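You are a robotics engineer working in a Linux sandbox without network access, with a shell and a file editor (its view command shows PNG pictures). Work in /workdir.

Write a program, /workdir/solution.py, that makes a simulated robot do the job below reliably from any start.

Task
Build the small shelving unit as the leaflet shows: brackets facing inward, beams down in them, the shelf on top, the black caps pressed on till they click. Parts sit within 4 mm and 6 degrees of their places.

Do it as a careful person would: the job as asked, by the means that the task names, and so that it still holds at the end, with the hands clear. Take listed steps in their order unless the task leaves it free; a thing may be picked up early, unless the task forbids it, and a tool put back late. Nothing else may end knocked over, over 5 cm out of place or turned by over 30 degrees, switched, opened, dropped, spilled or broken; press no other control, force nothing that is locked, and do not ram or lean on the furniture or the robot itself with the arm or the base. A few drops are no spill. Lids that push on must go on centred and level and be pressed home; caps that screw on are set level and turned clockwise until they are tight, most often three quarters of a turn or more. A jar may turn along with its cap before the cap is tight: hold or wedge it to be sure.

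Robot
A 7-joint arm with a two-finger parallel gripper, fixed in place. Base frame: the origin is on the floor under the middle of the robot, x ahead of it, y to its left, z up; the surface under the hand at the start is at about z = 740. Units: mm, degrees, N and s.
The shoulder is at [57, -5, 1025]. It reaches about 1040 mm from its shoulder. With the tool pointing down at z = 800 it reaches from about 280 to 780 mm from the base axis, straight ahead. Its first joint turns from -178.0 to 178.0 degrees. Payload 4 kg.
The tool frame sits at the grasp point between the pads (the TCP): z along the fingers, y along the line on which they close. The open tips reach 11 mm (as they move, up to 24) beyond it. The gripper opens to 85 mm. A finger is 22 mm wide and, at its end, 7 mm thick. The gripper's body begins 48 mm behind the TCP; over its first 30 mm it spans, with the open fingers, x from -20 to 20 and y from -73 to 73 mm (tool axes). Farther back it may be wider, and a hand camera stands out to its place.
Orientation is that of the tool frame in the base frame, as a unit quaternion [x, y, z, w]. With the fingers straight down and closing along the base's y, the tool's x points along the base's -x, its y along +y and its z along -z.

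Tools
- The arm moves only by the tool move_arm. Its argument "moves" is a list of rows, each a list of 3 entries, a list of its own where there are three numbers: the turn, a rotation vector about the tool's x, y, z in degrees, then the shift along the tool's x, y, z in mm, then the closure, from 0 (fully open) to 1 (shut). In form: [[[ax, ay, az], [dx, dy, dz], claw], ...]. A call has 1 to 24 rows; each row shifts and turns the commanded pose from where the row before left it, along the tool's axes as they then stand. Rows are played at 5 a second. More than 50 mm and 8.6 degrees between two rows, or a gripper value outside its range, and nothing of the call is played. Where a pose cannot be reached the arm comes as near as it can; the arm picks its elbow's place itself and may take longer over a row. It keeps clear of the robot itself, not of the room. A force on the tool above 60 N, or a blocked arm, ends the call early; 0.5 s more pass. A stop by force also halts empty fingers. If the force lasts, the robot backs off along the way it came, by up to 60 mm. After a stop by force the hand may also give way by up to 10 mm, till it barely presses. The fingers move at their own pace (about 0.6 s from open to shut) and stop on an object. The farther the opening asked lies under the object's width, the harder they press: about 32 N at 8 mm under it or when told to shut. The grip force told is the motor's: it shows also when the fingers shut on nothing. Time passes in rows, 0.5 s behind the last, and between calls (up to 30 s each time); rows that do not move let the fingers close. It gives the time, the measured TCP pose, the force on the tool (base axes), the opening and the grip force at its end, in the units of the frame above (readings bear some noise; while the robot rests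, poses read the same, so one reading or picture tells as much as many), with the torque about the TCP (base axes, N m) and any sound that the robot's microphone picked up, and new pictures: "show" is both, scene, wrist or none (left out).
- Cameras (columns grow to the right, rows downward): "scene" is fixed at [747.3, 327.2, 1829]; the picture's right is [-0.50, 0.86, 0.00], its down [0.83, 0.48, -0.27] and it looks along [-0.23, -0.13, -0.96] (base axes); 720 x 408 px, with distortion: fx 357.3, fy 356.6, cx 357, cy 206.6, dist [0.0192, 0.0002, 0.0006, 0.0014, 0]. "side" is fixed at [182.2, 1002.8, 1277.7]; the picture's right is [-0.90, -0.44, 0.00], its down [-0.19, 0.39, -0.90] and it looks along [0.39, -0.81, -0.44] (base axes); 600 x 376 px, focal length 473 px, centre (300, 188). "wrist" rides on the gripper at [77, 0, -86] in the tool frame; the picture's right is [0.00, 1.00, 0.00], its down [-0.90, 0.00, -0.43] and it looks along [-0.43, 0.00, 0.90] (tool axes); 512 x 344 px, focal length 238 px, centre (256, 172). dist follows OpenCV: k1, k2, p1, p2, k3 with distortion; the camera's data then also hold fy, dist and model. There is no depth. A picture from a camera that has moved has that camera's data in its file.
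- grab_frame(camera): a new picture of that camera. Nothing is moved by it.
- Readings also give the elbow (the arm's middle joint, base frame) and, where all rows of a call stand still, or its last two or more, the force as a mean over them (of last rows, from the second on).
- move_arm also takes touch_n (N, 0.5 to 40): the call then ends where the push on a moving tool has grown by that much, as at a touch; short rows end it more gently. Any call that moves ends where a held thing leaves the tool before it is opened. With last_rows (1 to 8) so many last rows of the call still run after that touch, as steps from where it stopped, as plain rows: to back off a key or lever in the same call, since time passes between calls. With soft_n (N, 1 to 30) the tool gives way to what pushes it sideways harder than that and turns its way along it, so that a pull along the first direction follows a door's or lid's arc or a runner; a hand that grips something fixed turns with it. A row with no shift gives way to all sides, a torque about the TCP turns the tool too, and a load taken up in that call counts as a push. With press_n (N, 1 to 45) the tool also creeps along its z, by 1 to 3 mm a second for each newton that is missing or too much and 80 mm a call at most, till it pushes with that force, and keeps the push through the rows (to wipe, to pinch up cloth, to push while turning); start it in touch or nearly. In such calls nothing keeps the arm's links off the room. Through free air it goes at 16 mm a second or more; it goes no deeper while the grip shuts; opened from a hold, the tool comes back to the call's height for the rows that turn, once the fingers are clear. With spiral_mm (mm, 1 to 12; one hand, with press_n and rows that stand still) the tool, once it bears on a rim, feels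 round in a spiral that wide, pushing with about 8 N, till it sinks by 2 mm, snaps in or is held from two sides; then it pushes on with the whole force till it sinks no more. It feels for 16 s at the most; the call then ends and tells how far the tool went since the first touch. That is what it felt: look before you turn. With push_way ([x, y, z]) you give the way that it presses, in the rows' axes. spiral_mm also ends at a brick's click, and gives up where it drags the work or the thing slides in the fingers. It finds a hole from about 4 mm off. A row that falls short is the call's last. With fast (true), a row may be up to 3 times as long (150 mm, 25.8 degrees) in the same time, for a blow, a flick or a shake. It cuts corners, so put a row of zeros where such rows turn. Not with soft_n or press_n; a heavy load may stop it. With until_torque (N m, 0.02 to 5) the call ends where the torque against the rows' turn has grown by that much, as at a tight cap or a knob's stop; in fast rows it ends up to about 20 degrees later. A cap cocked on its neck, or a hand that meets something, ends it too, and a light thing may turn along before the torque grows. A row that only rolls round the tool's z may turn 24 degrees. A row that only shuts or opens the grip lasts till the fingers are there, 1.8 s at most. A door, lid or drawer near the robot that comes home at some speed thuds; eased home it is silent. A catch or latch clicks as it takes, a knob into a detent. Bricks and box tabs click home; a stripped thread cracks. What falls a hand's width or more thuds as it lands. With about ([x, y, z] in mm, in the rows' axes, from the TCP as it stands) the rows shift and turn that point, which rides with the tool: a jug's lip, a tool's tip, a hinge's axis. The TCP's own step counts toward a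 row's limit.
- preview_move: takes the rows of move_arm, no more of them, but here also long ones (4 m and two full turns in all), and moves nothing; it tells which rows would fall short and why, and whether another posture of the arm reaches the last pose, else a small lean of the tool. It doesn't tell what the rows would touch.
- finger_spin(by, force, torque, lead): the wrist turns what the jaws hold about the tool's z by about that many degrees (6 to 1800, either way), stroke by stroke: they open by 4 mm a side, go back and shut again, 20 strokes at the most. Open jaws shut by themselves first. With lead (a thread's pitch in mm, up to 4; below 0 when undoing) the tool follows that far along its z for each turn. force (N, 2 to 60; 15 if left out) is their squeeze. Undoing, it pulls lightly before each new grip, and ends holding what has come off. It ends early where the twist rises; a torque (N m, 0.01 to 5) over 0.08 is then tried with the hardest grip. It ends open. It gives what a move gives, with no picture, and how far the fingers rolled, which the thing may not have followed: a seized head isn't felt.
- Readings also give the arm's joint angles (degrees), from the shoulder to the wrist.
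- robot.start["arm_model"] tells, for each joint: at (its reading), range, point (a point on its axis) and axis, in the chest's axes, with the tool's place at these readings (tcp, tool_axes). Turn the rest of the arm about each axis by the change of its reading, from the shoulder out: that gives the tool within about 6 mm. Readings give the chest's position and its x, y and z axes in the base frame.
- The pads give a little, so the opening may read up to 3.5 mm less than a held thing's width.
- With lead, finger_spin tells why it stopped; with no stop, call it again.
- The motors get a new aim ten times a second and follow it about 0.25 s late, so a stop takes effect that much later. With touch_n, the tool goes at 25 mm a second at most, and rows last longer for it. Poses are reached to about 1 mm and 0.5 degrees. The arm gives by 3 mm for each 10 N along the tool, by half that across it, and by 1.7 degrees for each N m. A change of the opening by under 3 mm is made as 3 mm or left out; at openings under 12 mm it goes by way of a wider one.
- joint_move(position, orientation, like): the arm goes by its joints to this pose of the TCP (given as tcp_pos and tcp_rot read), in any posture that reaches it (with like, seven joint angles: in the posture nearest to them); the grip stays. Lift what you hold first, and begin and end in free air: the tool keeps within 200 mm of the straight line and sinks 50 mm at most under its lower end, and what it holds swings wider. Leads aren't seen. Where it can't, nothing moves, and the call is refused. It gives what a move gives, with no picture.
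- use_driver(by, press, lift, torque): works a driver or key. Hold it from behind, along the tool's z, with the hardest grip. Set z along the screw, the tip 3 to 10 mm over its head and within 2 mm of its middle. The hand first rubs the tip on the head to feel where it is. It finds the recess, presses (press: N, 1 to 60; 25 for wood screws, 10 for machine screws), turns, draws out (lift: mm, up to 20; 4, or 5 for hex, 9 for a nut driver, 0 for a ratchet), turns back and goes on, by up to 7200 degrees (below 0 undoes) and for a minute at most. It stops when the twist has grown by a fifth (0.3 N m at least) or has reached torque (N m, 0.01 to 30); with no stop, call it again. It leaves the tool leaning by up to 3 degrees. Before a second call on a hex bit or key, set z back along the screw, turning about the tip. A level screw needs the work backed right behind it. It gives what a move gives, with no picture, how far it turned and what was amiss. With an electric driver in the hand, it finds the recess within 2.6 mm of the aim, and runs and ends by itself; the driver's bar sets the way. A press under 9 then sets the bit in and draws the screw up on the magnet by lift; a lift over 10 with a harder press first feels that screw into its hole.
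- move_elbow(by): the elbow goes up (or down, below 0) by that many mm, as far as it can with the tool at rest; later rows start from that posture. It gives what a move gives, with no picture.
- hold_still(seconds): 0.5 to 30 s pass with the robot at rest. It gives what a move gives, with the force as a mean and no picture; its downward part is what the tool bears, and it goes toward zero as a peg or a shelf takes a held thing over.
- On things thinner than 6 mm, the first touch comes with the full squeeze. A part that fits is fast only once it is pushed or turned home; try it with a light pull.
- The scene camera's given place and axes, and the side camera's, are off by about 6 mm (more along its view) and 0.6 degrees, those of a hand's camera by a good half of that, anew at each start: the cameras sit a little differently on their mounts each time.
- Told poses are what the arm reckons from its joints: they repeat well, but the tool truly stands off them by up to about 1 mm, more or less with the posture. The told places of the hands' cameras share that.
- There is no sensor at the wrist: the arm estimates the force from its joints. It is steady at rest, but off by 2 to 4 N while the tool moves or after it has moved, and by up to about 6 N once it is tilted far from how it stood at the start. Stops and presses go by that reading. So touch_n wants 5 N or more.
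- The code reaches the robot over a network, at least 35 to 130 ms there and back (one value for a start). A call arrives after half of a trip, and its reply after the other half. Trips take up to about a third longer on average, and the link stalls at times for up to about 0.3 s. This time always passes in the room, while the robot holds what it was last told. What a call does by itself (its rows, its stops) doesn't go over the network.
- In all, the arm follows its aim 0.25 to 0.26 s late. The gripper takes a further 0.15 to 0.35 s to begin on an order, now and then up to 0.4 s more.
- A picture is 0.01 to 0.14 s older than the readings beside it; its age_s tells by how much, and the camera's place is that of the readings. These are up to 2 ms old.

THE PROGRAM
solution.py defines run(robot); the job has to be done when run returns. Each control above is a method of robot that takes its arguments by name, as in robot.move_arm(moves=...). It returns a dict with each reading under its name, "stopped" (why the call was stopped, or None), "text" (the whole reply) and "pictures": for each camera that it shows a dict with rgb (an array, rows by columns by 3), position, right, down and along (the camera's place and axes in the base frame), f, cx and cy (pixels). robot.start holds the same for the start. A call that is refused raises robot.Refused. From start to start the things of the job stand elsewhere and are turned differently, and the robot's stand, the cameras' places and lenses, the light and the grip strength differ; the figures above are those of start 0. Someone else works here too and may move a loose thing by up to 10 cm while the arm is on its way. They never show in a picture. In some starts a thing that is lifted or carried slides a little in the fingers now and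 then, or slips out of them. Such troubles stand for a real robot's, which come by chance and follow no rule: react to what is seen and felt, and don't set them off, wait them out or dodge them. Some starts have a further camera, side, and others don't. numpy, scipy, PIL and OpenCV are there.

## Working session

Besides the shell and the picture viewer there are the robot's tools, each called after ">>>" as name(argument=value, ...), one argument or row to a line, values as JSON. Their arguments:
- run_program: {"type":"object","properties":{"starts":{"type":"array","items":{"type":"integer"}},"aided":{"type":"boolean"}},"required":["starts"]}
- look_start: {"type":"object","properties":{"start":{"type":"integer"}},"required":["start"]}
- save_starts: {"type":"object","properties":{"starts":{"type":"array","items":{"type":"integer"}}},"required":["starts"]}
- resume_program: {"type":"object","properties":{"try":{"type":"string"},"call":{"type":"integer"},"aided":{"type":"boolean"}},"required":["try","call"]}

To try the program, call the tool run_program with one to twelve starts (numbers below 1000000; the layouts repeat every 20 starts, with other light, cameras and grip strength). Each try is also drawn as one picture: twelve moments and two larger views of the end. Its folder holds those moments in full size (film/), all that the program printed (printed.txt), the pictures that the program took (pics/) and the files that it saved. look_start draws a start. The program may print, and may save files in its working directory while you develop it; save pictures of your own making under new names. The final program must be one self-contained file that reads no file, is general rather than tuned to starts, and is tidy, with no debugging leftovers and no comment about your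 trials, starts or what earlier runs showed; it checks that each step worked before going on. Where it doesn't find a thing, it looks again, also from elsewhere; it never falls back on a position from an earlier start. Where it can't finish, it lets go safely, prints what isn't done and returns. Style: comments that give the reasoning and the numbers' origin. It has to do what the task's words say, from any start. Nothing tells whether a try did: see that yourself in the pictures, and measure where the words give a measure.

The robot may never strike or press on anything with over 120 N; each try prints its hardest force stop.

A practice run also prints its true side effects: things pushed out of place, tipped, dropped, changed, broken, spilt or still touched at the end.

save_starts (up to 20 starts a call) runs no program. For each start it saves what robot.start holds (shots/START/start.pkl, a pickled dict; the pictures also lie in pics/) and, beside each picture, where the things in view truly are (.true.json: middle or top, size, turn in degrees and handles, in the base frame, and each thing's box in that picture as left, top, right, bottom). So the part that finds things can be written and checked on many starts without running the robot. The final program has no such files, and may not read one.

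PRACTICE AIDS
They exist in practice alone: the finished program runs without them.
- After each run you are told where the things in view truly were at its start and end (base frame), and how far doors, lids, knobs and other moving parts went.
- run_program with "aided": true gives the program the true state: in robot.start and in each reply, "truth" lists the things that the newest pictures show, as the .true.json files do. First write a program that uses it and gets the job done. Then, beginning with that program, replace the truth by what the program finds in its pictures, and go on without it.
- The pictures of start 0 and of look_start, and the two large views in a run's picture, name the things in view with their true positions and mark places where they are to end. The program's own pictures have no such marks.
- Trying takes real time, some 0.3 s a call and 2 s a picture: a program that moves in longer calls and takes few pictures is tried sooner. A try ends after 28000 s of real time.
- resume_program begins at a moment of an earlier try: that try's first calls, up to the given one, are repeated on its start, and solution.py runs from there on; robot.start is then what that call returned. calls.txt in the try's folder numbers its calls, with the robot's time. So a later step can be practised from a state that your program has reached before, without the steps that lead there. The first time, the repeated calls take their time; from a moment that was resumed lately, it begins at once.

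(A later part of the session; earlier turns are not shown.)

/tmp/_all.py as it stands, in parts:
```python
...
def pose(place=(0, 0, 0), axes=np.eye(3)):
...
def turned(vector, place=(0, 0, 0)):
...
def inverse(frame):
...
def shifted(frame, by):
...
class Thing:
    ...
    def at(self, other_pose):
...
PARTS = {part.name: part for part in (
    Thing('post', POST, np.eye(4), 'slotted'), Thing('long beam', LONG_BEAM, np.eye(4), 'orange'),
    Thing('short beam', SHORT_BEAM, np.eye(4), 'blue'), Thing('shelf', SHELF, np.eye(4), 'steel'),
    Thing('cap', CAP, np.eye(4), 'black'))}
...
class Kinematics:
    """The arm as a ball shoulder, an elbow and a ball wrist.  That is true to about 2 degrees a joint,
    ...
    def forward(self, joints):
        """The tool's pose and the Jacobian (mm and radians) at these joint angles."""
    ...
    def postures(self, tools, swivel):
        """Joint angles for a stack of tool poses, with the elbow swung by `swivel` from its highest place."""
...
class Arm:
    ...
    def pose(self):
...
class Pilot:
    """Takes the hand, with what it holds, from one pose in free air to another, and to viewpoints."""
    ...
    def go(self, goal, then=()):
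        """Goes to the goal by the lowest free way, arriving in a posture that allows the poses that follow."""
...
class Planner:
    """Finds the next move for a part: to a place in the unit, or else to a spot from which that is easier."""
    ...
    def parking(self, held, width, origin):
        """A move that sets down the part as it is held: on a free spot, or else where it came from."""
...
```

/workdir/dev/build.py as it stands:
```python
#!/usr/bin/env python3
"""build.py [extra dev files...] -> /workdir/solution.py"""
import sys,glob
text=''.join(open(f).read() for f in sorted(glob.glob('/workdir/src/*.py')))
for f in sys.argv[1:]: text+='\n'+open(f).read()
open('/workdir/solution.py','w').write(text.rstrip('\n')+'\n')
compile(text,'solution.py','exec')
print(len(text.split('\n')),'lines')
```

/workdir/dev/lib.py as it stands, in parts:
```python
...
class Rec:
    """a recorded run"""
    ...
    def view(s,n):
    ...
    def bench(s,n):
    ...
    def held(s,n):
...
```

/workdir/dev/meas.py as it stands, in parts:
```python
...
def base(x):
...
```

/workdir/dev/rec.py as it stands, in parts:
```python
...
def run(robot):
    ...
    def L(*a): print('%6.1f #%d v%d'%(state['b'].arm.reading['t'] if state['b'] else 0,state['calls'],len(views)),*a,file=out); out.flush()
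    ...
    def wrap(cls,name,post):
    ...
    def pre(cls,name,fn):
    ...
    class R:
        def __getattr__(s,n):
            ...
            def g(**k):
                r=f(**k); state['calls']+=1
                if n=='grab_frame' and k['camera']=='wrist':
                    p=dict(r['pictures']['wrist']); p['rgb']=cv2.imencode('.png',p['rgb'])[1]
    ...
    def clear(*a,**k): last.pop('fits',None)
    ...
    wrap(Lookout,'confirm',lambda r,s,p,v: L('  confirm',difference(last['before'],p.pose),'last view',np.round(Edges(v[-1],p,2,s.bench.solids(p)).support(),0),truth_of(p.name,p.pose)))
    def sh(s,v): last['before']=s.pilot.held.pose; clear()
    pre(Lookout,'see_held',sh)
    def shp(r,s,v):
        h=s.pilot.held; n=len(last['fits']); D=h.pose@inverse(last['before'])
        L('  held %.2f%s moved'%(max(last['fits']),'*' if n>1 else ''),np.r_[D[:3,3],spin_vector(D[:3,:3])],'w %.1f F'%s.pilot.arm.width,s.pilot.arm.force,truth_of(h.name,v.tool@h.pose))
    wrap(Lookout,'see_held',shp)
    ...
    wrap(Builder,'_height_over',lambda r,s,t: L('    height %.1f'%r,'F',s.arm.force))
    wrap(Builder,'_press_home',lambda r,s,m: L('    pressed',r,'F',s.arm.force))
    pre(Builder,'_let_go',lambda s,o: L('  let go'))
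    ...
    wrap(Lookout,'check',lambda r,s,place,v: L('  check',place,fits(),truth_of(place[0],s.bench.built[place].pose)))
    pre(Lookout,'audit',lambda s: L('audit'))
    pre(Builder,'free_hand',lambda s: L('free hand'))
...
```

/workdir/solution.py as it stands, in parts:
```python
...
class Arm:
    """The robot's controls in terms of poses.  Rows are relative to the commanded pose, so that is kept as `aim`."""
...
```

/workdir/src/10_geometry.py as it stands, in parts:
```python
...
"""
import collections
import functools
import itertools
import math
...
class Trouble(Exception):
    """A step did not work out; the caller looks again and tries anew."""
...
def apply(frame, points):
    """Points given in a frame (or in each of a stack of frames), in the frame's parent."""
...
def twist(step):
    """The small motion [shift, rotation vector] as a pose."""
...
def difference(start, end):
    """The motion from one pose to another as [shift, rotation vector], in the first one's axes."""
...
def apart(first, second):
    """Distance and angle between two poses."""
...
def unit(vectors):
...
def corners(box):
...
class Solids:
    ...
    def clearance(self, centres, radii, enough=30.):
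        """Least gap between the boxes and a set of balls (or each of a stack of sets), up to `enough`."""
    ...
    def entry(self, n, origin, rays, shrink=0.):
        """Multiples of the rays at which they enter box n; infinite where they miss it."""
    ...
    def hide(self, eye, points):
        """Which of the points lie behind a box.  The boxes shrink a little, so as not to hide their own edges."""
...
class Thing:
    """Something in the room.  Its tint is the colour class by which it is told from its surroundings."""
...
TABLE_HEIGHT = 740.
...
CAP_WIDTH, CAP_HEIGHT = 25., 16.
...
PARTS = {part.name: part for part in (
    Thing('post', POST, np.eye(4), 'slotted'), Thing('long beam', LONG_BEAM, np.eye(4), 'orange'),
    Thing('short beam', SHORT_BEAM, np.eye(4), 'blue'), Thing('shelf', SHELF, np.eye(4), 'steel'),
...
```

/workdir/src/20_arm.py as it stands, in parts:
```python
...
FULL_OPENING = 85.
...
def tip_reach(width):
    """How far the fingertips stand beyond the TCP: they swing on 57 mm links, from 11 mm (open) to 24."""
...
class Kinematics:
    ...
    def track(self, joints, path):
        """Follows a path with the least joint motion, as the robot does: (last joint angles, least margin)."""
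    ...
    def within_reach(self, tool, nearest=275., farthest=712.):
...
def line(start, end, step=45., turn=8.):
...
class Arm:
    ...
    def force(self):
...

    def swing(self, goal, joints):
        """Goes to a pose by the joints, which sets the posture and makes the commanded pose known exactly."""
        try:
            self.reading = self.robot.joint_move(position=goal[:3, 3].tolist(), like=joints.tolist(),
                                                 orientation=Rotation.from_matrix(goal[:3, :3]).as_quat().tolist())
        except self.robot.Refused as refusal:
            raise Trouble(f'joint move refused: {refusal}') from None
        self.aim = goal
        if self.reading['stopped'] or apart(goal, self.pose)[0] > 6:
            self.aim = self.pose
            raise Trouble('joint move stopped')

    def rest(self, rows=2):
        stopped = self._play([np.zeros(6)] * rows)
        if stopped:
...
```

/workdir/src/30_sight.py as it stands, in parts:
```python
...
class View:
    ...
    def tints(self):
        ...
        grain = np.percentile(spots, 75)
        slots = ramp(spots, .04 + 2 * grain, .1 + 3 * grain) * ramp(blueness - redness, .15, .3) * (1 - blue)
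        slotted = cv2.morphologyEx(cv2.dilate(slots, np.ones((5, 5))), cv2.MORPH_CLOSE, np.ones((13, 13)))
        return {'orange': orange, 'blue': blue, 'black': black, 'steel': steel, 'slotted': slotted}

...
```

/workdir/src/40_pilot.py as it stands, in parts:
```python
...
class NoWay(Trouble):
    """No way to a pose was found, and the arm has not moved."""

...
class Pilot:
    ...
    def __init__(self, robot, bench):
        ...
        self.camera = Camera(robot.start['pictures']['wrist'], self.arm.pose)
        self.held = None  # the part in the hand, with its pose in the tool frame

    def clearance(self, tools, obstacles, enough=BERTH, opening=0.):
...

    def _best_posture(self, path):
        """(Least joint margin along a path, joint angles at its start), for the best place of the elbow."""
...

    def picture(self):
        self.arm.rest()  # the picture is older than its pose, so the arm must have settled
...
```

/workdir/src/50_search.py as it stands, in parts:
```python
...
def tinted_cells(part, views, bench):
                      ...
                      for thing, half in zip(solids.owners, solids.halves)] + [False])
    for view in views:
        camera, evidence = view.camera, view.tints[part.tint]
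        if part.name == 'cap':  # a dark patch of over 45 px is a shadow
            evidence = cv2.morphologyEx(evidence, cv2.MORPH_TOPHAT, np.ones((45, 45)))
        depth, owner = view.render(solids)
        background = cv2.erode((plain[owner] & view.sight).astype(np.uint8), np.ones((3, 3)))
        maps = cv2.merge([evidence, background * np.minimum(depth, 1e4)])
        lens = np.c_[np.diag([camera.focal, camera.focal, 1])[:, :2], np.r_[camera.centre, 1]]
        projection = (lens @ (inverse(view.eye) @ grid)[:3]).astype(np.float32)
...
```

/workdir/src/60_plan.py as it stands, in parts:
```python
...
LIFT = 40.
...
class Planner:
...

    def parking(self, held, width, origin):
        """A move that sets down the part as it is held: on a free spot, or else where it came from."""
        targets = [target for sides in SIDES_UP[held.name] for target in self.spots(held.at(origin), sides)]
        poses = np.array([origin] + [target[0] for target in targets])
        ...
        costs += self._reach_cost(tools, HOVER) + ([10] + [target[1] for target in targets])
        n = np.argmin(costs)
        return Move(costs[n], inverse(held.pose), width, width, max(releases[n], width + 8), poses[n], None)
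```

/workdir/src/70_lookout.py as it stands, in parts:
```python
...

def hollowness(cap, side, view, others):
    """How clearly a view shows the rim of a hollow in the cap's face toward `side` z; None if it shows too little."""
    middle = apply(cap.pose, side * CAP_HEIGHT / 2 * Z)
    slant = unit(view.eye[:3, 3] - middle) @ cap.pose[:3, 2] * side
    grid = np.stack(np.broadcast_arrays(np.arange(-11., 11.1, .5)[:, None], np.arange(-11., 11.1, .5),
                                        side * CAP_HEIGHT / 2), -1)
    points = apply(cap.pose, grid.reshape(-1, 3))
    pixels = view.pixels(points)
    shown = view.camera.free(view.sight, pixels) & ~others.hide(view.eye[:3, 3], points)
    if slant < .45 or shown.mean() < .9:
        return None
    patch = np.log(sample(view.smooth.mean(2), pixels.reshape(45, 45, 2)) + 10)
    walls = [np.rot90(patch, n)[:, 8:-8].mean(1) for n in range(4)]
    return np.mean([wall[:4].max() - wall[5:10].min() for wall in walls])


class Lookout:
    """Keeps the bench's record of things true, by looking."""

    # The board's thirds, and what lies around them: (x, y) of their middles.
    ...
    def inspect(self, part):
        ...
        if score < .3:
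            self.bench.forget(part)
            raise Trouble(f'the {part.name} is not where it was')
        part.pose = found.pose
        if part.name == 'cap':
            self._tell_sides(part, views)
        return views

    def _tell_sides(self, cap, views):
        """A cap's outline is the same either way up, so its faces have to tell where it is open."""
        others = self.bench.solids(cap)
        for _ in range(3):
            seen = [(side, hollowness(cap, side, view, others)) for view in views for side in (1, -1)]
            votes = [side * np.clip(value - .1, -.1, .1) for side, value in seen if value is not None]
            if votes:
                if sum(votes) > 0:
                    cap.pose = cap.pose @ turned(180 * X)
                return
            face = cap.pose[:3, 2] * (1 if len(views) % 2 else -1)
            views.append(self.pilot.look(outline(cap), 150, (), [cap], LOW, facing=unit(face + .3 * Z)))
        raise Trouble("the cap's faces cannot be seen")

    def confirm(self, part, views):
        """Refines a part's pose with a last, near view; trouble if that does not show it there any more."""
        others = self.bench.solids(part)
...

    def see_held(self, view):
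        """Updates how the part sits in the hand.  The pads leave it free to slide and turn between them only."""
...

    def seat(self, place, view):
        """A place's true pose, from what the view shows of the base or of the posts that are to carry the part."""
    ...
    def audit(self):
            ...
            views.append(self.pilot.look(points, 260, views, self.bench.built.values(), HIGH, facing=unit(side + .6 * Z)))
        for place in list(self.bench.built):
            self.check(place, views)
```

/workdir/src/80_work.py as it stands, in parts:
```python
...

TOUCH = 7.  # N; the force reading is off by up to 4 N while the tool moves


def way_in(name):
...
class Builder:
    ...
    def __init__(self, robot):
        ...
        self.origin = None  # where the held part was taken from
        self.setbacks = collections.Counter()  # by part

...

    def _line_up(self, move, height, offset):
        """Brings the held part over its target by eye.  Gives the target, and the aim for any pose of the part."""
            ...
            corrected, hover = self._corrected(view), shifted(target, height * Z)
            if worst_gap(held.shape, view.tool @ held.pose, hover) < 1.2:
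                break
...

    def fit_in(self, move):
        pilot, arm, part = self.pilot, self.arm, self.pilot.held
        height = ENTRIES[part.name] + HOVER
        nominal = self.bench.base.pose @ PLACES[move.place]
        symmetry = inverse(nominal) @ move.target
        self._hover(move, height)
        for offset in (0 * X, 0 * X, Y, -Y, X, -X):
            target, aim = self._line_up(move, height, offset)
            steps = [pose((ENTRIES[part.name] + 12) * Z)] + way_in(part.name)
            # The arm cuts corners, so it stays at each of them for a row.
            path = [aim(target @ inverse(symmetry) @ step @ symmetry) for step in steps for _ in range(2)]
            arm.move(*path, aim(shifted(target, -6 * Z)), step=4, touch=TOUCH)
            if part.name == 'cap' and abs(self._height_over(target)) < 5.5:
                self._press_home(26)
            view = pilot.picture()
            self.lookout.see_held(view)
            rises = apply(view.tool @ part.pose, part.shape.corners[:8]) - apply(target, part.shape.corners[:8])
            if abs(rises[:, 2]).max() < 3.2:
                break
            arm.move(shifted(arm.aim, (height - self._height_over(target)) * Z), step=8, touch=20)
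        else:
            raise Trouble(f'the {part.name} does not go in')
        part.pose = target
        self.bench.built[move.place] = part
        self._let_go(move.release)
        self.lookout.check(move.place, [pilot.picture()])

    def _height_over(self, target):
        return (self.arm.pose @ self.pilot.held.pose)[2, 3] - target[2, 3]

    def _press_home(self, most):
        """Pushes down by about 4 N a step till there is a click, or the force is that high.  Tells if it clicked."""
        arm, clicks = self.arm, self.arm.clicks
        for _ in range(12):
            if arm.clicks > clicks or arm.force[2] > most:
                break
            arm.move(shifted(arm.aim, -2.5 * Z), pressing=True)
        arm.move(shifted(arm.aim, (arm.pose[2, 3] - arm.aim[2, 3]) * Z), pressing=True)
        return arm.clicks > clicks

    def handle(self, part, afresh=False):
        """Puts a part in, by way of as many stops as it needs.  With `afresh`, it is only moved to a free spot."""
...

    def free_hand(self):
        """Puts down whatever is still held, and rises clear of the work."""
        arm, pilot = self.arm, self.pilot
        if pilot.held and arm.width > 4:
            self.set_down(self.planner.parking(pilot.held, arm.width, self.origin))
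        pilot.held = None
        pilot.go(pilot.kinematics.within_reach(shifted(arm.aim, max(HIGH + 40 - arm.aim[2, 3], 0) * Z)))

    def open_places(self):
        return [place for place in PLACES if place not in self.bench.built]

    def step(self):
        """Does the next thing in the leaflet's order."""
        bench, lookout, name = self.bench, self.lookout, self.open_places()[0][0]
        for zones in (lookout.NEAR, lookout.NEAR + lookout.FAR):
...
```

View /workdir/v/a.png

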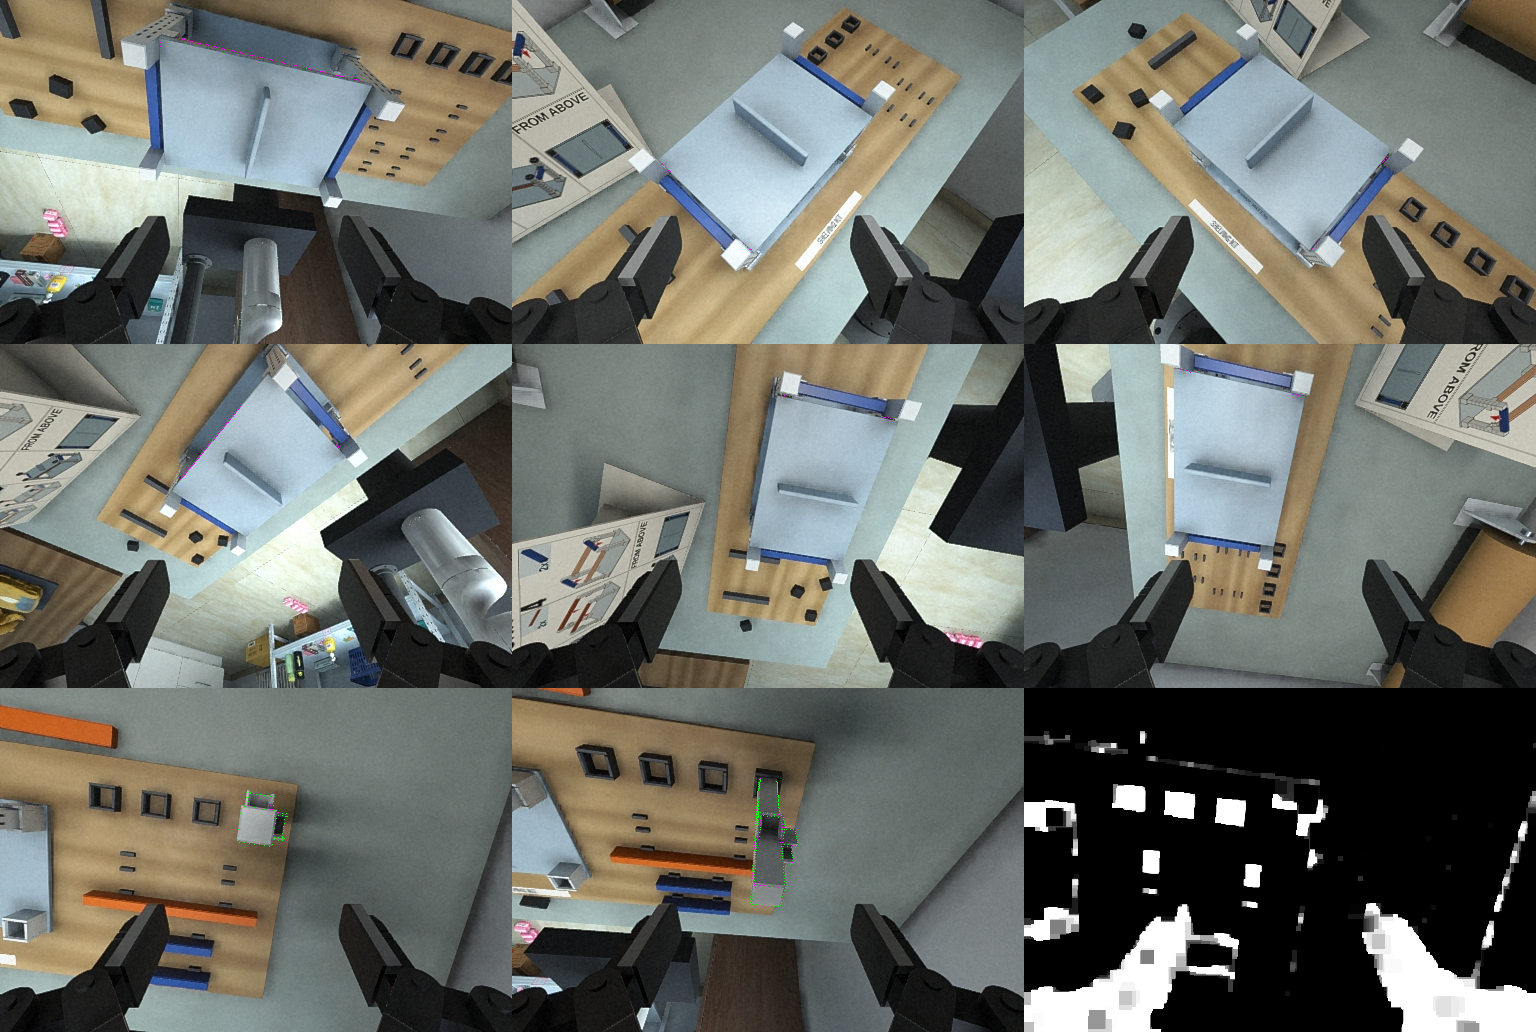

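```bash
cd /workdir; tail -42 runs/012_start17/log.txt | cut -c1-200 | head -24; tail -22 runs/012_start17/calls.txt | head -12; head -c 700 runs/012_start17/printed.txt; python3 - <<'E'
import sys; sys.path.insert(0,'dev')
from lib import *
R=Rec('012_start17'); n=len(R.E)-1; v=R.view(n); print(v.tool); K=Kinematics(R.start); print([K.postures(v.tool[None],s).round() for s in (0,20,-20)]); print(R.start['arm_model']['range'])
E
```

```text
 589.1 #315 v81   seat [0.04 0.84] [-0.1 -0.3  0.   0.1] part [ 0.4  1.4 75.8]
 589.1 #316 v81     robot: stopped in row 20: the force on the tool changed by as much as was ask None F [-0.2, -0.2, 0.9] w 12.0
 594.6 #318 v82   held 0.87* moved [ 5.5  0.1 -4.5 -0.1  1.1 -0.2] w 12.0 F [0.7 0.9 0.2] | err [1.  0.1 1.4] tilt 4 yaw -180.0
 594.6 #318 v82     height 56.0 F [0.7 0.9 0.2]
 597.3 #321 v83   held 0.72* moved [ 0.   0.  -0.   0.  -0.2 -0. ] w 12.0 F [-0.8 -1.2 -1.1] | err [0.4 0.1 1.8] tilt 4 yaw -180.0
 597.3 #321 v83   seat [0.   0.83] [-0.1 -0.2  0.   0.1] part [-6.2  1.  76.2]
 599.1 #324 v84   held 0.86* moved [-0.2 -0.1  3.5  0.1  3.1  0.1] w 12.0 F [-1.4  0.6  0.1] | err [ 0.3 -0.3  1. ] tilt 3 yaw 180.0
 599.1 #324 v84   seat [0.   0.82] [-0.1 -0.3  0.   0.2] part [-0.4 -1.4 72.3]
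 601.0 #327 v85   held 0.91* moved [-0.  -0.   0.1  0.   0.2  0. ] w 12.0 F [-0.5 -0.6 -1.1] | err [0.7 0.2 0.5] tilt 0 yaw -180.0
 601.0 #327 v85   seat [0.34 0.84] [-0.3 -0.2  0.   0.1] part [ 0.2 -0.9 75.9]
 606.5 #329 v85     robot: stopped in row 8: the force on the tool changed by as much as was aske None F [-1.2, -0.4, 1.2] w 12.0
 609.9 #331 v86   held 0.34* moved [-7.3  0.  -0.4 -0.   5.1 -0. ] w 12.0 F [-0.3 -0.5  0.6] | err [5.3 0.  2.2] tilt 0 yaw -180.0
 609.9 #331 v86     height 1.9 F [-0.3 -0.5  0.6]
 614.6 #334 v87   held 0.91* moved [ 7.3 -0.   0.1 -0.  -4.5  0. ] w 12.0 F [ 0.3 -1.6 -0.6] | err [-0.1 -0.2  1.8] tilt 0 yaw -180.0
 614.6 #334 v87   seat [0.25 0.83] [-0.4 -0.8  0.   0.2] part [-0.6 -0.7 74.1]
 616.5 #337 v88   held 0.91* moved [-0.  -0.   0.1  0.  -0.2  0. ] w 12.0 F [-1.4  0.  -1.3] | err [0.4 0.1 1.5] tilt 1 yaw -180.0
 616.5 #337 v88   seat [0.39 0.84] [-0.3 -0.7  0.   0.1] part [ 0.9  0.5 75.9]
 622.0 #339 v88     robot: stopped in row 8: the force on the tool changed by as much as was aske None F [-0.5, -0.2, -0.1] w 12.0
 625.4 #341 v89   held 0.35* moved [-7.3  0.  -0.7 -0.   6.  -0. ] w 12.0 F [-0.2  0.  -0.7] | err [5.4 0.4 2.8] tilt 0 yaw 180.0
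 625.4 #341 v89     height 2.8 F [-0.2  0.  -0.7]
 630.2 #344 v90   held 0.89* moved [ 6.7  0.   2.8  0.  -6.  -0. ] w 12.0 F [-0.2  0.1 -2.1] | err [0.5 0.9 0.2] tilt 0 yaw 180.0
 630.2 #344 v90   seat [0.31 0.83] [-0.5 -0.2  0.   0.2] part [ 2.2 -0.2 72.5]
 632.2 #347 v91   held 0.88* moved [ 0.  -0.  -0.1  0.  -0.2  0. ] w 12.0 F [-1.  -1.9 -1.7] | err [ 0.7 -0.1 -0.1] tilt 0 yaw 180.0
 632.2 #347 v91   seat [0.3  0.81] [-0.2 -0.6  0.   0.3] part [-0.8  0.1 76.3]
332 613.6 s move_arm
333 614.6 s move_arm
334 614.6 s grab_frame
335 615.6 s move_arm
336 616.5 s move_arm
337 616.6 s grab_frame
338 622.0 s move_arm
339 624.4 s move_arm
340 625.4 s move_arm
341 625.5 s grab_frame
342 629.2 s move_arm
343 630.2 s move_arm
Trying anew: the cap has slid too far in the fingers.
Trying anew: the short beam does not go in.
Trying anew: joint move refused: it found no way there; nothing moved.
Trying anew: joint move refused: it found no way there; nothing moved.
Trying anew: joint move refused: it found no way there; nothing moved.
Trying anew: joint move refused: it found no way there; nothing moved.
Trying anew: joint move refused: it found no way there; nothing moved.
Trying anew: joint move refused: it found no way there; nothing moved.
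Trying anew: joint move refused: it found no way there; nothing moved.
Trying anew: joint move refused: it found no way there; nothing moved.
Trying anew: joint move refused: i[[ -0.98  -0.01   0.21 556.26]
 [ -0.01   1.     0.   169.41]
 [ -0.21  -0.    -0.98 892.46]
 [  0.     0.     0.     1.  ]]
[array([[ 21.,  31.,   0.,  97.,   7.,  41., 154.]]), array([[ 44.,  34.,  35.,  97., -23.,  43., 179.]]), array([[ -1.,  34., -35.,  97.,  34.,  47., 132.]])]
[[-175.0, 175.0], [-126.0, 126.0], [-175.0, 175.0], [2.0, 145.0], [-175.0, 175.0], [-117.0, 117.0], [-175.0, 175.0]]
```

```bash
cd /workdir; cat > dev/j1.py <<'E'
from lib import *
R=Rec('012_start17'); n=len(R.E)-1; v=R.view(n); b=R.bench(n); K=Kinematics(R.start)
print(R.E[n]['caller'])
class Fake:
    class Refused(Exception): pass
    start=dict(R.start)
    def joint_move(s,**k): print('JM',k); raise s.Refused('x')
f=Fake(); T=shifted(v.tool,60*Z); f.start['tcp_pos']=R.start['tcp_pos']
p=Pilot(f,b); p.camera=R.cam
J=K.postures(T[None],0)[0]
p.arm.reading=dict(R.start,tcp_pos=T[:3,3],tcp_rot=Rotation.from_matrix(T[:3,:3]).as_quat(),gripper_width=12.); p.arm.reading['joint angles']=J; p.arm.aim=T; p.arm.closure=1
p.arm.follow=lambda path,**k: print('follow',len(path),path[-1][:3,3] if path else '')
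p.held=PARTS['short beam'].at(R.E[n]['held'][1])
pl=Planner(b,K); m=pl.parking(p.held,12,b.base.pose@turned(90*Z,(-68,-275,11))); print(m.target,m.cost)
tool=m.target@inverse(p.held.pose)
sw=p.arm.swing
def swing(goal,joints):
    print(J,joints); S=np.array([K.forward(j)[0][:3,3] for j in np.linspace(J,joints,9)]); print(S); sw(goal,joints)
p.arm.swing=swing
try: p.go(shifted(tool,20*Z),then=[tool,tool@pose(-55*Z)])
except Trouble as e: print(e)
E
python3 dev/j1.py
```

```text
['run', 'build', 'step', 'handle', 'fit_in', 'picture']
[[   0.87    0.5     0.    449.02]
 [  -0.5     0.87   -0.   -419.89]
 [  -0.     -0.      1.    751.63]
 [   0.      0.      0.      1.  ]] 1.4347025288712743
follow 3 [ 556.26  169.41 1042.46]
[ 21.44  26.09  -0.    91.94   5.63  50.7  155.88] [ -29.94   30.62   34.56   72.05  -23.92   72.04 -145.57]
[[ 556.26  169.41  952.46]
 [ 580.14   91.56  959.26]
 [ 592.31   12.14  967.32]
 [ 593.1   -67.28  976.65]
 [ 582.95 -145.28  987.27]
 [ 562.36 -220.53  999.19]
 [ 531.97 -291.8  1012.38]
 [ 492.48 -357.91 1026.82]
 [ 444.73 -417.76 1042.46]]
JM {'position': [444.73054845771213, -417.75580323659307, 1042.463925813362], 'like': [-29.944343526935693, 30.61759441951501, 34.558130930528456, 72.0531064717807, -23.915096942364404, 72.03647337583287, -145.56973668974135], 'orientation': [0.2578477130103965, 0.9602201175323449, -0.027999349676632968, 0.10347907614181542]}
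joint move refused: x
```

```bash
cd /workdir; tail -22 runs/012_start17/calls.txt | tail -8; cp solution.py /tmp/solution_prev.py; cat > dev/x_jm.py <<'E'
def run(robot):
    np.set_printoptions(precision=1,suppress=True,linewidth=200)
    arm=Arm(robot); print(arm.pose[:3,3],arm.joints,arm.width)
    ori=[0.2578477130103965, 0.9602201175323449, -0.027999349676632968, 0.10347907614181542]
    pos=[444.7,-417.8,1042.5]; like=[-29.9,30.6,34.6,72.1,-23.9,72.0,-145.6]
    home=(arm.pose,arm.joints)
    for kw in (dict(like=like),dict(like=[-47,27,0,72,0,72,-165]),dict()):
        try:
            r=robot.joint_move(position=pos,orientation=ori,**kw); print('ok',kw,r['joint angles'],r['t']); break
        except robot.Refused as e: print('refused',kw,e)
E
python3 dev/build.py dev/x_jm.py; grep -c joint_move runs/012_start17/calls.txt
```

```text
346 632.2 s move_arm
347 632.3 s grab_frame
348 637.7 s move_arm
349 640.4 s move_arm
350 641.4 s move_arm
351 641.4 s grab_frame
352 645.4 s move_arm
353 646.9 s move_arm
1737 lines
17
```

>>> resume_program(
  try="012_start17",
  call=353,
  aided=true,
)

```text
start 17: the program ran to its end; ended at 662 s after 1 calls; force stops 0; side effects: br short0 is still touched; picture: runs/013_start17/film.png
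truly, at the start (base frame, mm): shelving post middle [664.0, -136.0, 829.0], turned -90.0 degrees; shelving post middle [664.0, -192.0, 829.0], turned -90.0 degrees; shelving post middle [664.0, -248.0, 829.0], turned -90.0 degrees; shelving post middle [664.0, -304.0, 829.0], turned -90.0 degrees; long beam middle [588.0, -215.0, 760.0], turned -90.0 degrees; long beam middle [541.0, -215.0, 760.0], turned -90.0 degrees; short beam middle [495.0, -215.0, 760.0], turned -90.0 degrees; short beam middle [470.0, -327.0, 760.0], turned -1.0 degrees; steel shelf middle [613.0, 330.0, 776.0], turned -90.0 degrees; post cap middle [513.0, 439.0, 757.0], turned 28.0 degrees; post cap middle [448.0, 421.0, 757.0], turned 65.0 degrees; post cap middle [437.0, 314.0, 757.0], turned 39.0 degrees; post cap middle [692.0, 81.0, 757.0], turned -12.0 degrees; shelving base middle [563.0, 60.0, 766.0], turned -90.0 degrees; shelving kit board middle [563.0, 60.0, 751.0], turned -90.0 degrees
truly, at the end (base frame, mm): shelving post middle [620.0, 164.0, 837.0], turned 180.0 degrees; shelving post middle [507.0, 164.0, 837.0], turned -90.0 degrees; shelving post middle [620.0, -45.0, 837.0], turned 90.0 degrees; shelving post middle [507.0, -44.0, 837.0], turned 0.0 degrees; long beam middle [501.0, 60.0, 872.0], turned -90.0 degrees; long beam middle [625.0, 60.0, 872.0], turned -90.0 degrees; short beam middle [448.0, -420.0, 1016.0], turned 150.0 degrees; short beam middle [470.0, -327.0, 760.0], turned -1.0 degrees; steel shelf middle [613.0, 330.0, 776.0], turned -90.0 degrees; post cap middle [513.0, 439.0, 757.0], turned 28.0 degrees; post cap middle [448.0, 421.0, 757.0], turned 65.0 degrees; post cap middle [437.0, 314.0, 757.0], turned 39.0 degrees; post cap middle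 [694.0, 81.0, 757.0], turned -12.0 degrees
[ 556.7  169.9 1061.6] [ -0.9  25.2 -35.3  77.3  21.4  71.8 145.1] 12.0
ok {'like': [-29.9, 30.6, 34.6, 72.1, -23.9, 72.0, -145.6]} [-29.3, 29.8, 35.3, 73.0, -23.9, 72.1, -145.0] 662.2
```

```bash
cd /workdir; python3 - <<'E'
import re
def sub(f,a,b):
    s=open(f).read(); assert s.count(a)==1,(f,a,s.count(a)); open(f,'w').write(s.replace(a,b))
def between(f,a,b,new):
    s=open(f).read(); i=s.index(a); j=s.index(b,i); open(f,'w').write(s[:i]+new+s[j:])

# arm
between('src/20_arm.py','    def swing(','    def rest(','''    def swing(self, goal, joints):
        """Goes to a pose by the joints, which sets the posture.  Tells whether the robot found a way there."""
        try:
            self.reading = self.robot.joint_move(position=goal[:3, 3].tolist(), like=joints.tolist(),
                                                 orientation=Rotation.from_matrix(goal[:3, :3]).as_quat().tolist())
        except self.robot.Refused:
            return False
        self.aim = goal
        if self.reading['stopped'] or apart(goal, self.pose)[0] > 6:
            self.aim = self.pose
            raise Trouble((self.reading['stopped'] or 'the arm fell short').split(';')[0])
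        return True

''')
# pilot
sub('src/40_pilot.py','''    """No way to a pose was found, and the arm has not moved."""''','''    """No way to a pose was found; the arm has at most risen."""''')
between('src/40_pilot.py','    def _best_posture(','    def picture(','''    def _postures(self, path):
        """(Least joint margin along a path, joint angles at its start) for some places of the elbow, best first."""
        options = []
        for swivel in (0, -20, 20, -40, 40):
            joints = self.kinematics.postures(path[0][None], swivel)[0]
            options.append((min(self.kinematics.track(joints, path)[1], 20) - abs(swivel) / 12, joints))
        return sorted(options, key=lambda option: -option[0])

    def _swing_over(self, up, down, onward, obstacles):
        """Rises, crosses by the joints and comes down, if there is a free way for that.  Tells whether there was."""
        arm = self.arm
        up = [tool for tool in up if tool[2, 3] > arm.aim[2, 3]]
        first = self.kinematics.track(arm.joints, up)[0]
        for margin, last in self._postures(down + onward)[:3]:
            swept = np.array([self.kinematics.forward(joints)[0] for joints in np.linspace(first, last, 30)])
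            if margin < -1 or self.clearance(swept, obstacles, self.SWING_BERTH).min() < self.SWING_BERTH:
                break
            arm.follow(up)
            up = []
            if arm.swing(down[0], last):
                arm.follow(down[1:])
                return True
        return False

    def go(self, goal, then=()):
        """Goes to the goal by the lowest free way, arriving in a posture that allows the poses that follow."""
        arm, obstacles, start = self.arm, self.bench.obstacles(), self.arm.aim
        onward = [step for first, second in zip([goal, *then], then) for step in line(first, second)]
        berth = self.clearance(np.array([start, goal]), obstacles).min() - 2
        # The present posture is kept if it is nearly as good as the best one.
        wanted = np.clip(self._postures([goal] + onward)[0][0] - 3, 0, 10)
        wanted = min(wanted, self.kinematics.margin(arm.joints) - 1)
        heights = [0] + list(np.arange(max(start[2, 3], goal[2, 3]), TABLE_HEIGHT + 480, 30))
        ways = [(self._rise(start, height), self._rise(goal, height)[::-1]) for height in heights]
        ways = [(up, down) for up, down in ways
                if min(self.clearance(dense(part), obstacles).min() for part in (up, down)) > berth]
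        for up, down in ways:
            if self.clearance(dense([up[-1], down[0]]), obstacles).min() > berth:
                path = up[1:] + line(up[-1], down[0]) + down[1:]
                last, margin = self.kinematics.track(arm.joints, path + onward)
                if margin > wanted and abs(last[2]) < 50:  # the elbow drifts aside on straight ways; it is to stay up
                    arm.follow(path)
                    return
                break
        if not any(self._swing_over(up, down, onward, obstacles) for up, down in ways):
            raise NoWay('no free way')

''')
sub('src/40_pilot.py','''        self.held = None  # the part in the hand, with its pose in the tool frame
''','''        self.held = None  # the part in the hand, with its pose in the tool frame as last seen
        self.grasp = None  # that pose as the pads hold it, free of the errors of any one picture
''')

# sight: posts are grey; slots are only evidence for the search
sub('src/30_sight.py',"'steel': steel, 'slotted': slotted}","'steel': steel, 'grey': grey, 'slotted': slotted}")
sub('src/30_sight.py',"""        slots = ramp(spots, .04 + 2 * grain, .1 + 3 * grain) * ramp(blueness - redness, .15, .3) * (1 - blue)
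""","""        grey = ramp(blueness - redness, .15, .3) * (1 - blue)
        slots = ramp(spots, .04 + 2 * grain, .1 + 3 * grain) * grey
""")
sub('src/10_geometry.py',"np.eye(4), 'slotted')","np.eye(4), 'grey')")
sub('src/50_search.py',"""        depth, owner = view.render(solids)
""","""        depth, owner = view.render(solids)
        if part.name == 'post':  # only on the wood does its grey stand out
            evidence = np.where(wooden[owner], evidence, view.tints['slotted'])
""")
sub('src/50_search.py',"""    for view in views:
        camera, evidence""","""    wooden = np.array([thing is bench.board for thing in solids.owners] + [False])
    for view in views:
        camera, evidence""")

# lookout
between('src/70_lookout.py','def hollowness(','class Lookout','''def hollowness(cap, side, view, others):
    """How deep a dark band a view shows across the cap's face toward `side` z; None if it shows too little of it.
    The open face's inner walls make one of over .35 (in the logarithm); a closed face has none over .16."""
    middle = apply(cap.pose, side * CAP_HEIGHT / 2 * Z)
    slant = unit(view.eye[:3, 3] - middle) @ cap.pose[:3, 2] * side
    steps = np.linspace(-10.5, 10.5, 43)
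    grid = np.stack(np.broadcast_arrays(steps[:, None], steps, side * CAP_HEIGHT / 2), -1)
    points = apply(cap.pose, grid.reshape(-1, 3))
    pixels = view.pixels(points)
    shown = view.camera.free(view.sight, pixels) & ~others.hide(view.eye[:3, 3], points)
    if slant < .5 or shown.mean() < .9:
        return None
    patch = np.log(sample(view.rgb.mean(2, dtype=np.float32), pixels.reshape(43, 43, 2)) + 10)
    profiles = ndimage.gaussian_filter1d([patch[:, 9:-9].mean(1), patch[9:-9].mean(0)], .8)
    brims = np.minimum(np.maximum.accumulate(profiles, 1), np.maximum.accumulate(profiles[:, ::-1], 1)[:, ::-1])
    return (brims - profiles).max(1).mean()


''')
between('src/70_lookout.py','    def _tell_sides(','    def confirm(','''    def _tell_sides(self, cap, views):
        """A cap's outline is the same either way up, so its faces have to tell where it is open."""
        others, vote = self.bench.solids(cap), 0
        for side in (1, -1, 1, 0):
            seen = [(face, hollowness(cap, face, view, others)) for view in views for face in (1, -1)]
            vote = sum(face * np.clip(value - .26, -.2, .2) for face, value in seen if value is not None)
            if abs(vote) > .15 or not side:
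                break
            outward = cap.pose[:3, 2] * (np.sign(cap.pose[2, 2]) if abs(cap.pose[2, 2]) > .4 else side)
            views.append(self.pilot.look(outline(cap), 150, views, [cap], LOW, facing=unit(outward + .3 * Z)))
        if not vote:
            raise Trouble("the cap's faces cannot be seen")
        if vote > 0:
            cap.pose = cap.pose @ turned(180 * X)

''')
between('src/70_lookout.py','    def see_held(','    def seat(','''    def see_held(self, view, just_taken=False):
        """Updates how the part sits in the hand.  One view tells little about depth, so the part is taken to sit
        as before, or to have slid straight down; other ways are tried only if these fit badly."""
        pilot, held, others = self.pilot, self.pilot.held, self.bench.solids()
        down = unit(view.tool[2, :3] * [-1, 0, -1])
        plumb = pose(axes=np.c_[np.cross(Y, down), Y, down])  # the tool's frame, turned between the pads to z down
        before = inverse(plumb) @ pilot.grasp

        def tried(across, sink, turn, leeway):
            """(Score, pose, motion between the pads) of a fit from that motion, with that leeway in it."""
            start = view.tool @ plumb @ turned(turn * Y, (across, 0, sink)) @ before
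            prior = trust([leeway[0], .3, leeway[1], .15, leeway[2], .2], inverse(before))
            found, share = fit(Thing(held.name, held.shape, start), [view], others, prior, FINE)  # no tint in the shade
            now = inverse(view.tool) @ found.pose
            motion = difference(np.eye(4), inverse(plumb) @ now @ inverse(before)) * [1, 0, 1, 0, 1, 0]
            return share - .008 * np.linalg.norm(motion), now, motion

        steady = tried(0, 0, 0, (.6, .6, .5) if just_taken else (.25, .25, .15))
        slid = [] if just_taken else [tried(0, sink, 0, (.25, 4, .15)) for sink in (0, 3, 6, 9, 12)]
        best = max([steady] + [entry for entry in slid if entry[2][2] > 1.5], key=lambda entry: entry[0])
        if best[0] < .45:
            starts = itertools.product((-5, 0, 5), (-4, 0, 4, 9), (-24, -12, -5, 0, 5, 12, 24))
            other = max((tried(*start, (2, 3, 5)) for start in starts), key=lambda entry: entry[0])
            best = other if other[0] > best[0] + .1 else best
        if best[0] < .15:
            raise Trouble(f'the {held.name} does not show in the hand')
        held.pose = best[1]
        if just_taken or best is not steady:
            pilot.grasp = plumb @ twist(best[2]) @ before

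''')
sub('src/70_lookout.py','''        for place in list(self.bench.built):
            self.check(place, views)
''','''        for place, part in reversed(list(self.bench.built.items())):
            # The shelf hides the long beams, but it could not lie in its place without them.
            covered = any(thing.name == 'shelf' and thing.pose[2, 3] > part.pose[2, 3] for thing in self.bench.things())
            if not (part.name == 'long beam' and covered):
                self.check(place, views)
''')

# planner
between('src/60_plan.py','    def parking(','        targets = [target for sides','''    def parkings(self, held, width, origin):
        """Moves that set down the part as it is held, best first: on a free spot, or else where it came from."""
''')
sub('src/60_plan.py','''        n = np.argmin(costs)
        return Move(costs[n], inverse(held.pose), width, width, max(releases[n], width + 8), poses[n], None)
''','''        return [Move(costs[n], inverse(held.pose), width, width, max(releases[n], width + 8), poses[n], None)
                for n in np.argsort(costs, kind='stable')[:10]]
''')

# work
between('src/80_work.py','        self.bench.forget(part)\n        part.pose, pilot.held','    def _line_up','''        self.bench.forget(part)
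        # The pads centre the part and square it; only its place and turn between them are kept from before.
        pilot.grasp = twist(difference(arm.pose, tool) * [1, 0, 1, 0, 1, 0]) @ inverse(move.grip)
        pilot.held, self.origin, part.pose = part, part.pose, pilot.grasp
        self.lookout.see_held(pilot.picture(), just_taken=True)
        if arm.move(shifted(arm.aim, LIFT * Z), step=10, touch=25):
            raise Trouble(f'the {part.name} is stuck')

''')
sub('src/80_work.py','hover) < 1.2:','hover) < 1.5:')
between('src/80_work.py','    def fit_in(','    def handle(','''    def fit_in(self, move):
        """Lets the held part down into its place.  If it meets a rim, it is tried again a little to one side."""
        pilot, arm, part = self.pilot, self.arm, self.pilot.held
        height, clicks = ENTRIES[part.name] + HOVER, arm.clicks
        symmetry = inverse(self.bench.base.pose @ PLACES[move.place]) @ move.target
        self._hover(move, height)
        # A long part that lands on one end turns between the pads, and has to be taken anew.
        for _ in range(1 if way_in(part.name) else 5):
            offset = OFFSETS[self.setbacks[move.place] % len(OFFSETS)]
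            target, aim = self._line_up(move, height, offset)
            steps = [pose((ENTRIES[part.name] + 12) * Z)] + way_in(part.name)
            # The arm cuts corners, so it stays at each of them for a row.
            path = [aim(target @ inverse(symmetry) @ step @ symmetry) for step in steps for _ in range(2)]
            arm.move(*path, aim(shifted(target, -6 * Z)), step=4, touch=TOUCH)
            self.lookout.see_held(pilot.picture())
            if abs(self._height_over(target)) < (5.5 if part.name == 'cap' else 4):
                break
            self.setbacks[move.place] += 1
            arm.move(shifted(arm.aim, (height - self._height_over(target)) * Z), step=8, touch=20)
        else:
            raise Trouble(f'the {part.name} does not go in')
        if part.name == 'cap':
            self._press_home(clicks, 26)  # the pads hold about 28 N
        part.pose = target
        self.bench.built[move.place] = part
        self._let_go(move.release)
        if part.name == 'cap' and arm.clicks == clicks:
            self._press_from_above(move.place)
        self.lookout.check(move.place, [pilot.picture()])

    def _height_over(self, target):
        return (self.arm.pose @ self.pilot.held.pose)[2, 3] - target[2, 3]

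    def _press_home(self, clicks, most):
        """Pushes down by about 3 N a step till there are more than these clicks, or the force is that high."""
        arm = self.arm
        for _ in range(14):
            if arm.clicks > clicks or arm.force[2] > most:
                break
            arm.move(shifted(arm.aim, -2.5 * Z), pressing=True)
        arm.move(shifted(arm.aim, (arm.pose[2, 3] - arm.aim[2, 3]) * Z), pressing=True)

    def _press_from_above(self, place):
        """Presses a cap home with the tips of the shut fingers."""
        arm, cap = self.arm, self.bench.built[place]
        start, clicks = arm.aim, arm.clicks
        arm.fingers(0)
        tips = corners([[-11, -7, tip_reach(0)], [11, 7, tip_reach(0)]]) @ start[:3, :3].T
        lowest = tips[tips[:, 2] < tips[:, 2].min() + 1].mean(0)
        contact = pose(apply(cap.pose, CAP_HEIGHT / 2 * Z) - lowest, start[:3, :3])
        arm.move(shifted(contact, 20 * Z))
        arm.move(shifted(contact, -6 * Z), step=3, touch=TOUCH)
        self._press_home(clicks, 38)
        arm.move(shifted(contact, 20 * Z), start)
        arm.fingers(FULL_OPENING)
        if arm.clicks == clicks:
            self.bench.loose.append(self.bench.built.pop(place))
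            raise Trouble('the cap did not click')

''')
sub('src/80_work.py','''while the tool moves
''','''while the tool moves
OFFSETS = (0 * X, 0 * X, .8 * Y, -.8 * Y, .8 * X, -.8 * X)  # from a place as it is seen, try by try
''')
sub('src/80_work.py',"collections.Counter()  # by part","collections.Counter()  # by part and by place")
between('src/80_work.py','    def free_hand(','    def open_places','''    def free_hand(self):
        """Puts down whatever is still held, and rises clear of the work."""
        arm, pilot = self.arm, self.pilot
        if pilot.held and arm.width > 4:
            for move in self.planner.parkings(pilot.held, arm.width, self.origin):
                with contextlib.suppress(NoWay):
                    self.set_down(move)
                    break
            else:
                raise Trouble(f'there is no way to set the {pilot.held.name} down')
        pilot.held = None
        pilot.go(pilot.kinematics.within_reach(shifted(arm.aim, max(HIGH + 40 - arm.aim[2, 3], 0) * Z)))

''')
sub('src/10_geometry.py','import collections\n','import collections\nimport contextlib\n')

# recorder
sub('dev/rec.py',"                r=f(**k); state['calls']+=1\n","""                try: r=f(**k); state['calls']+=1
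                except robot.Refused as e:
                    L('    REFUSED',n,e,{a:np.round(b,2).tolist() for a,b in k.items() if a!='moves'},state['b'].arm.joints,state['b'].arm.pose[:3,3]); raise
""")
sub('dev/rec.py',"def sh(s,v): last['before']=s.pilot.held.pose; clear()","def sh(s,v,**k): last['before']=s.pilot.held.pose; last['grasp']=s.pilot.grasp; clear()")
sub('dev/rec.py',"def shp(r,s,v):","def shp(r,s,v,**k):")
sub('dev/rec.py',"(max(last['fits']),'*' if n>1 else '')","(last['fits'][0],('/%.2f'%max(last['fits']))*(s.pilot.grasp is not last['grasp'] and n>1)+'*'*(n>6))")
sub('dev/rec.py',"lambda r,s,m: L('    pressed',r,'F',s.arm.force))","lambda r,s,c,m: L('    pressed',s.arm.clicks-c,'F',s.arm.force,'z',s.arm.pose[2,3]))\n    pre(Builder,'_press_home',lambda s,c,m: L('    press from z',s.arm.pose[2,3]))")
sub('dev/rec.py',"    pre(Lookout,'audit'","    wrap(Builder,'step',lambda *a:None); wrap(Builder,'free_hand',lambda *a:None)\n    pre(Lookout,'audit'")
E
python3 dev/build.py dev/rec.py; python3 - <<'E'
import sys; sys.path.insert(0,'/workdir/dev')
from lib import *
import types
for name in ('012_start20','012_start17'):
    R=Rec(name); pil=types.SimpleNamespace(held=None,grasp=None,bench=None); lk=Lookout(None,pil)
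    for n,e in enumerate(R.E):
        if not e['held']: pil.held=None; continue
        v=R.view(n); first=pil.held is None
        if first: pil.held=PARTS[e['held'][0]].at(e['held'][1]); pil.grasp=e['held'][1]; print('\n',pil.held.name,end=' '); k=0
        k+=1
        if k>7: continue
        lk.bench=R.bench(n); lk.see_held(v,first); h=pil.held; sh=h.shape.corners; c=apply(v.tool@h.pose,(sh.min(0)+sh.max(0))/2)
        tr=[t for t in e['truth'] if t['name'].endswith(h.name)]
        if tr: t=min(tr,key=lambda t:np.linalg.norm(c-t['centre'])); print('%s'%(c-t['centre']).round(1),end=' ')
E
```

```text
1885 lines

 post [-0.5  0.5  0.5] 
 post [-0.1 -0.1  0.2] [-0.5  0.7  0.9] [-0.8  0.6  0.4] [-0.6 -0.1 -0.1] [-1.   0.   0.3] 
 post [-1.   0.2  1. ] 
 post [-1.1  0.6  0.3] [-0.9  0.8  1.1] 
 post [-0.6  0.1  0.4] [-1.1  0.   0.4] [-1.3 -0.3  0.8] 
 post [-0.4  0.8  0.6] [-0.4  0.3  0.4] [-0.8  0.7  0.1] [-1.1 -0.   0.4] 
 post [-0.   0.1  0.3] [-0.3  0.1  0.6] [-0.5  0.3  0.7] [-0.8  0.4  0.5] [-0.9  0.4  0.8] [-0.7  0.3  0.2] [-1.4  0.8  0.6] 
 long beam [-0.2 -0.2 -0.3] [-0.4  0.2 -0.6] 
 long beam [-0.5  0.2  0.5] [-0.9  0.5  0.1] 
 long beam [-0.7  0.   0.1] [-0.5  0.2  0.4] [-0.3  0.  -0.5] [-0.1 -0.2 -1. ] [-0.9 -0.3 -1.1] [-0.8 -0.5 -2.4] 
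 long beam [-0.5  1.2  0.1] [-0.6 -0.5 -1.1] [-1.2 -0.4 -0.6] [-1.4 -0.5 -1.5] [-0.6 -0.1 -1.5] [-0.8 -0.8 -1.8] [-0.9 -0.  -2.1] 
 short beam [-0.8  0.4  0.3] [-0.8  0.2 -0. ] [-0.9 -0.4 -0.2] [-0.8  0.   0.3] 
 short beam [-0.9 -0.4  0.2] [-0.4 -0.2  0.6] [-0.8  0.1  0.5] 
 shelf [-0.9  0.   0.3] [-0.2 -0.   0.7] [-0.6  0.2  0.8] 
 cap [-1.  -0.3  0.3] [-0.3  0.   0. ] 
 cap [-0.7  0.4  0.1] [ 0.4 -0.1  0.1] 
 cap [-0.7  0.2  1. ] [-0.2 -0.2 -0.1] 
 cap [-1.1  0.8  0.2] [-0.3  0.1 -0.8] [-0.4 -0.4 -1.2] 
 cap [-0.6  0.2  0.4] [-0.4 -0.   0.4] [-0.9  0.1  0.9] [-0.2 -0.6  0.9] [-0.8 -0.6  0.9] [-0.7 -0.3  1. ] [-0.6 -0.7  1. ] 
 cap [ 0.8 -0.1 -0.7] [ 0.3 -0.2 -0.3] [ 0.9 -0.4  0.2] [ 1.2 -0.7 -0.5] 
 post [-0.2  0.3  1.2] [0.2 0.9 0.5] [0.8 1.  0.8] 
 post [ 0.4 -0.2  0.8] [ 0.2 -0.2  0.7] [-0.4 -0.4  0.7] 
 post [-0.2  0.8  0.3] [-0.4  0.4  1.1] [-0.2  0.2  0.6] [-0.1  0.5  0.6] 
 post [-0.1  0.5  0.6] [0.6 0.2 0.6] [0.2 0.1 1. ] [-0.4  0.1  0.9] 
 long beam [-0.2  2.   0. ] [ 0.7  1.1 -0. ] [-0.2  1.2 -0.1] [-0.5  1.2  0.4] [-0.2  1.7  0.6] 
 long beam [-0.2  1.8  0.8] [-0.4  1.5  0.9] [0.4 1.  0.9] [0.4 1.4 0.6] 
 short beam [0.9 0.8 1. ] [0.6 0.6 0.9] [ 0.8 -0.2  1.4] [0.2 0.6 1.2] [ 0.3  0.3 -0.5] [ 0.6  0.1 -0.5] [ 0.7 -0.  -3.6] 
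```

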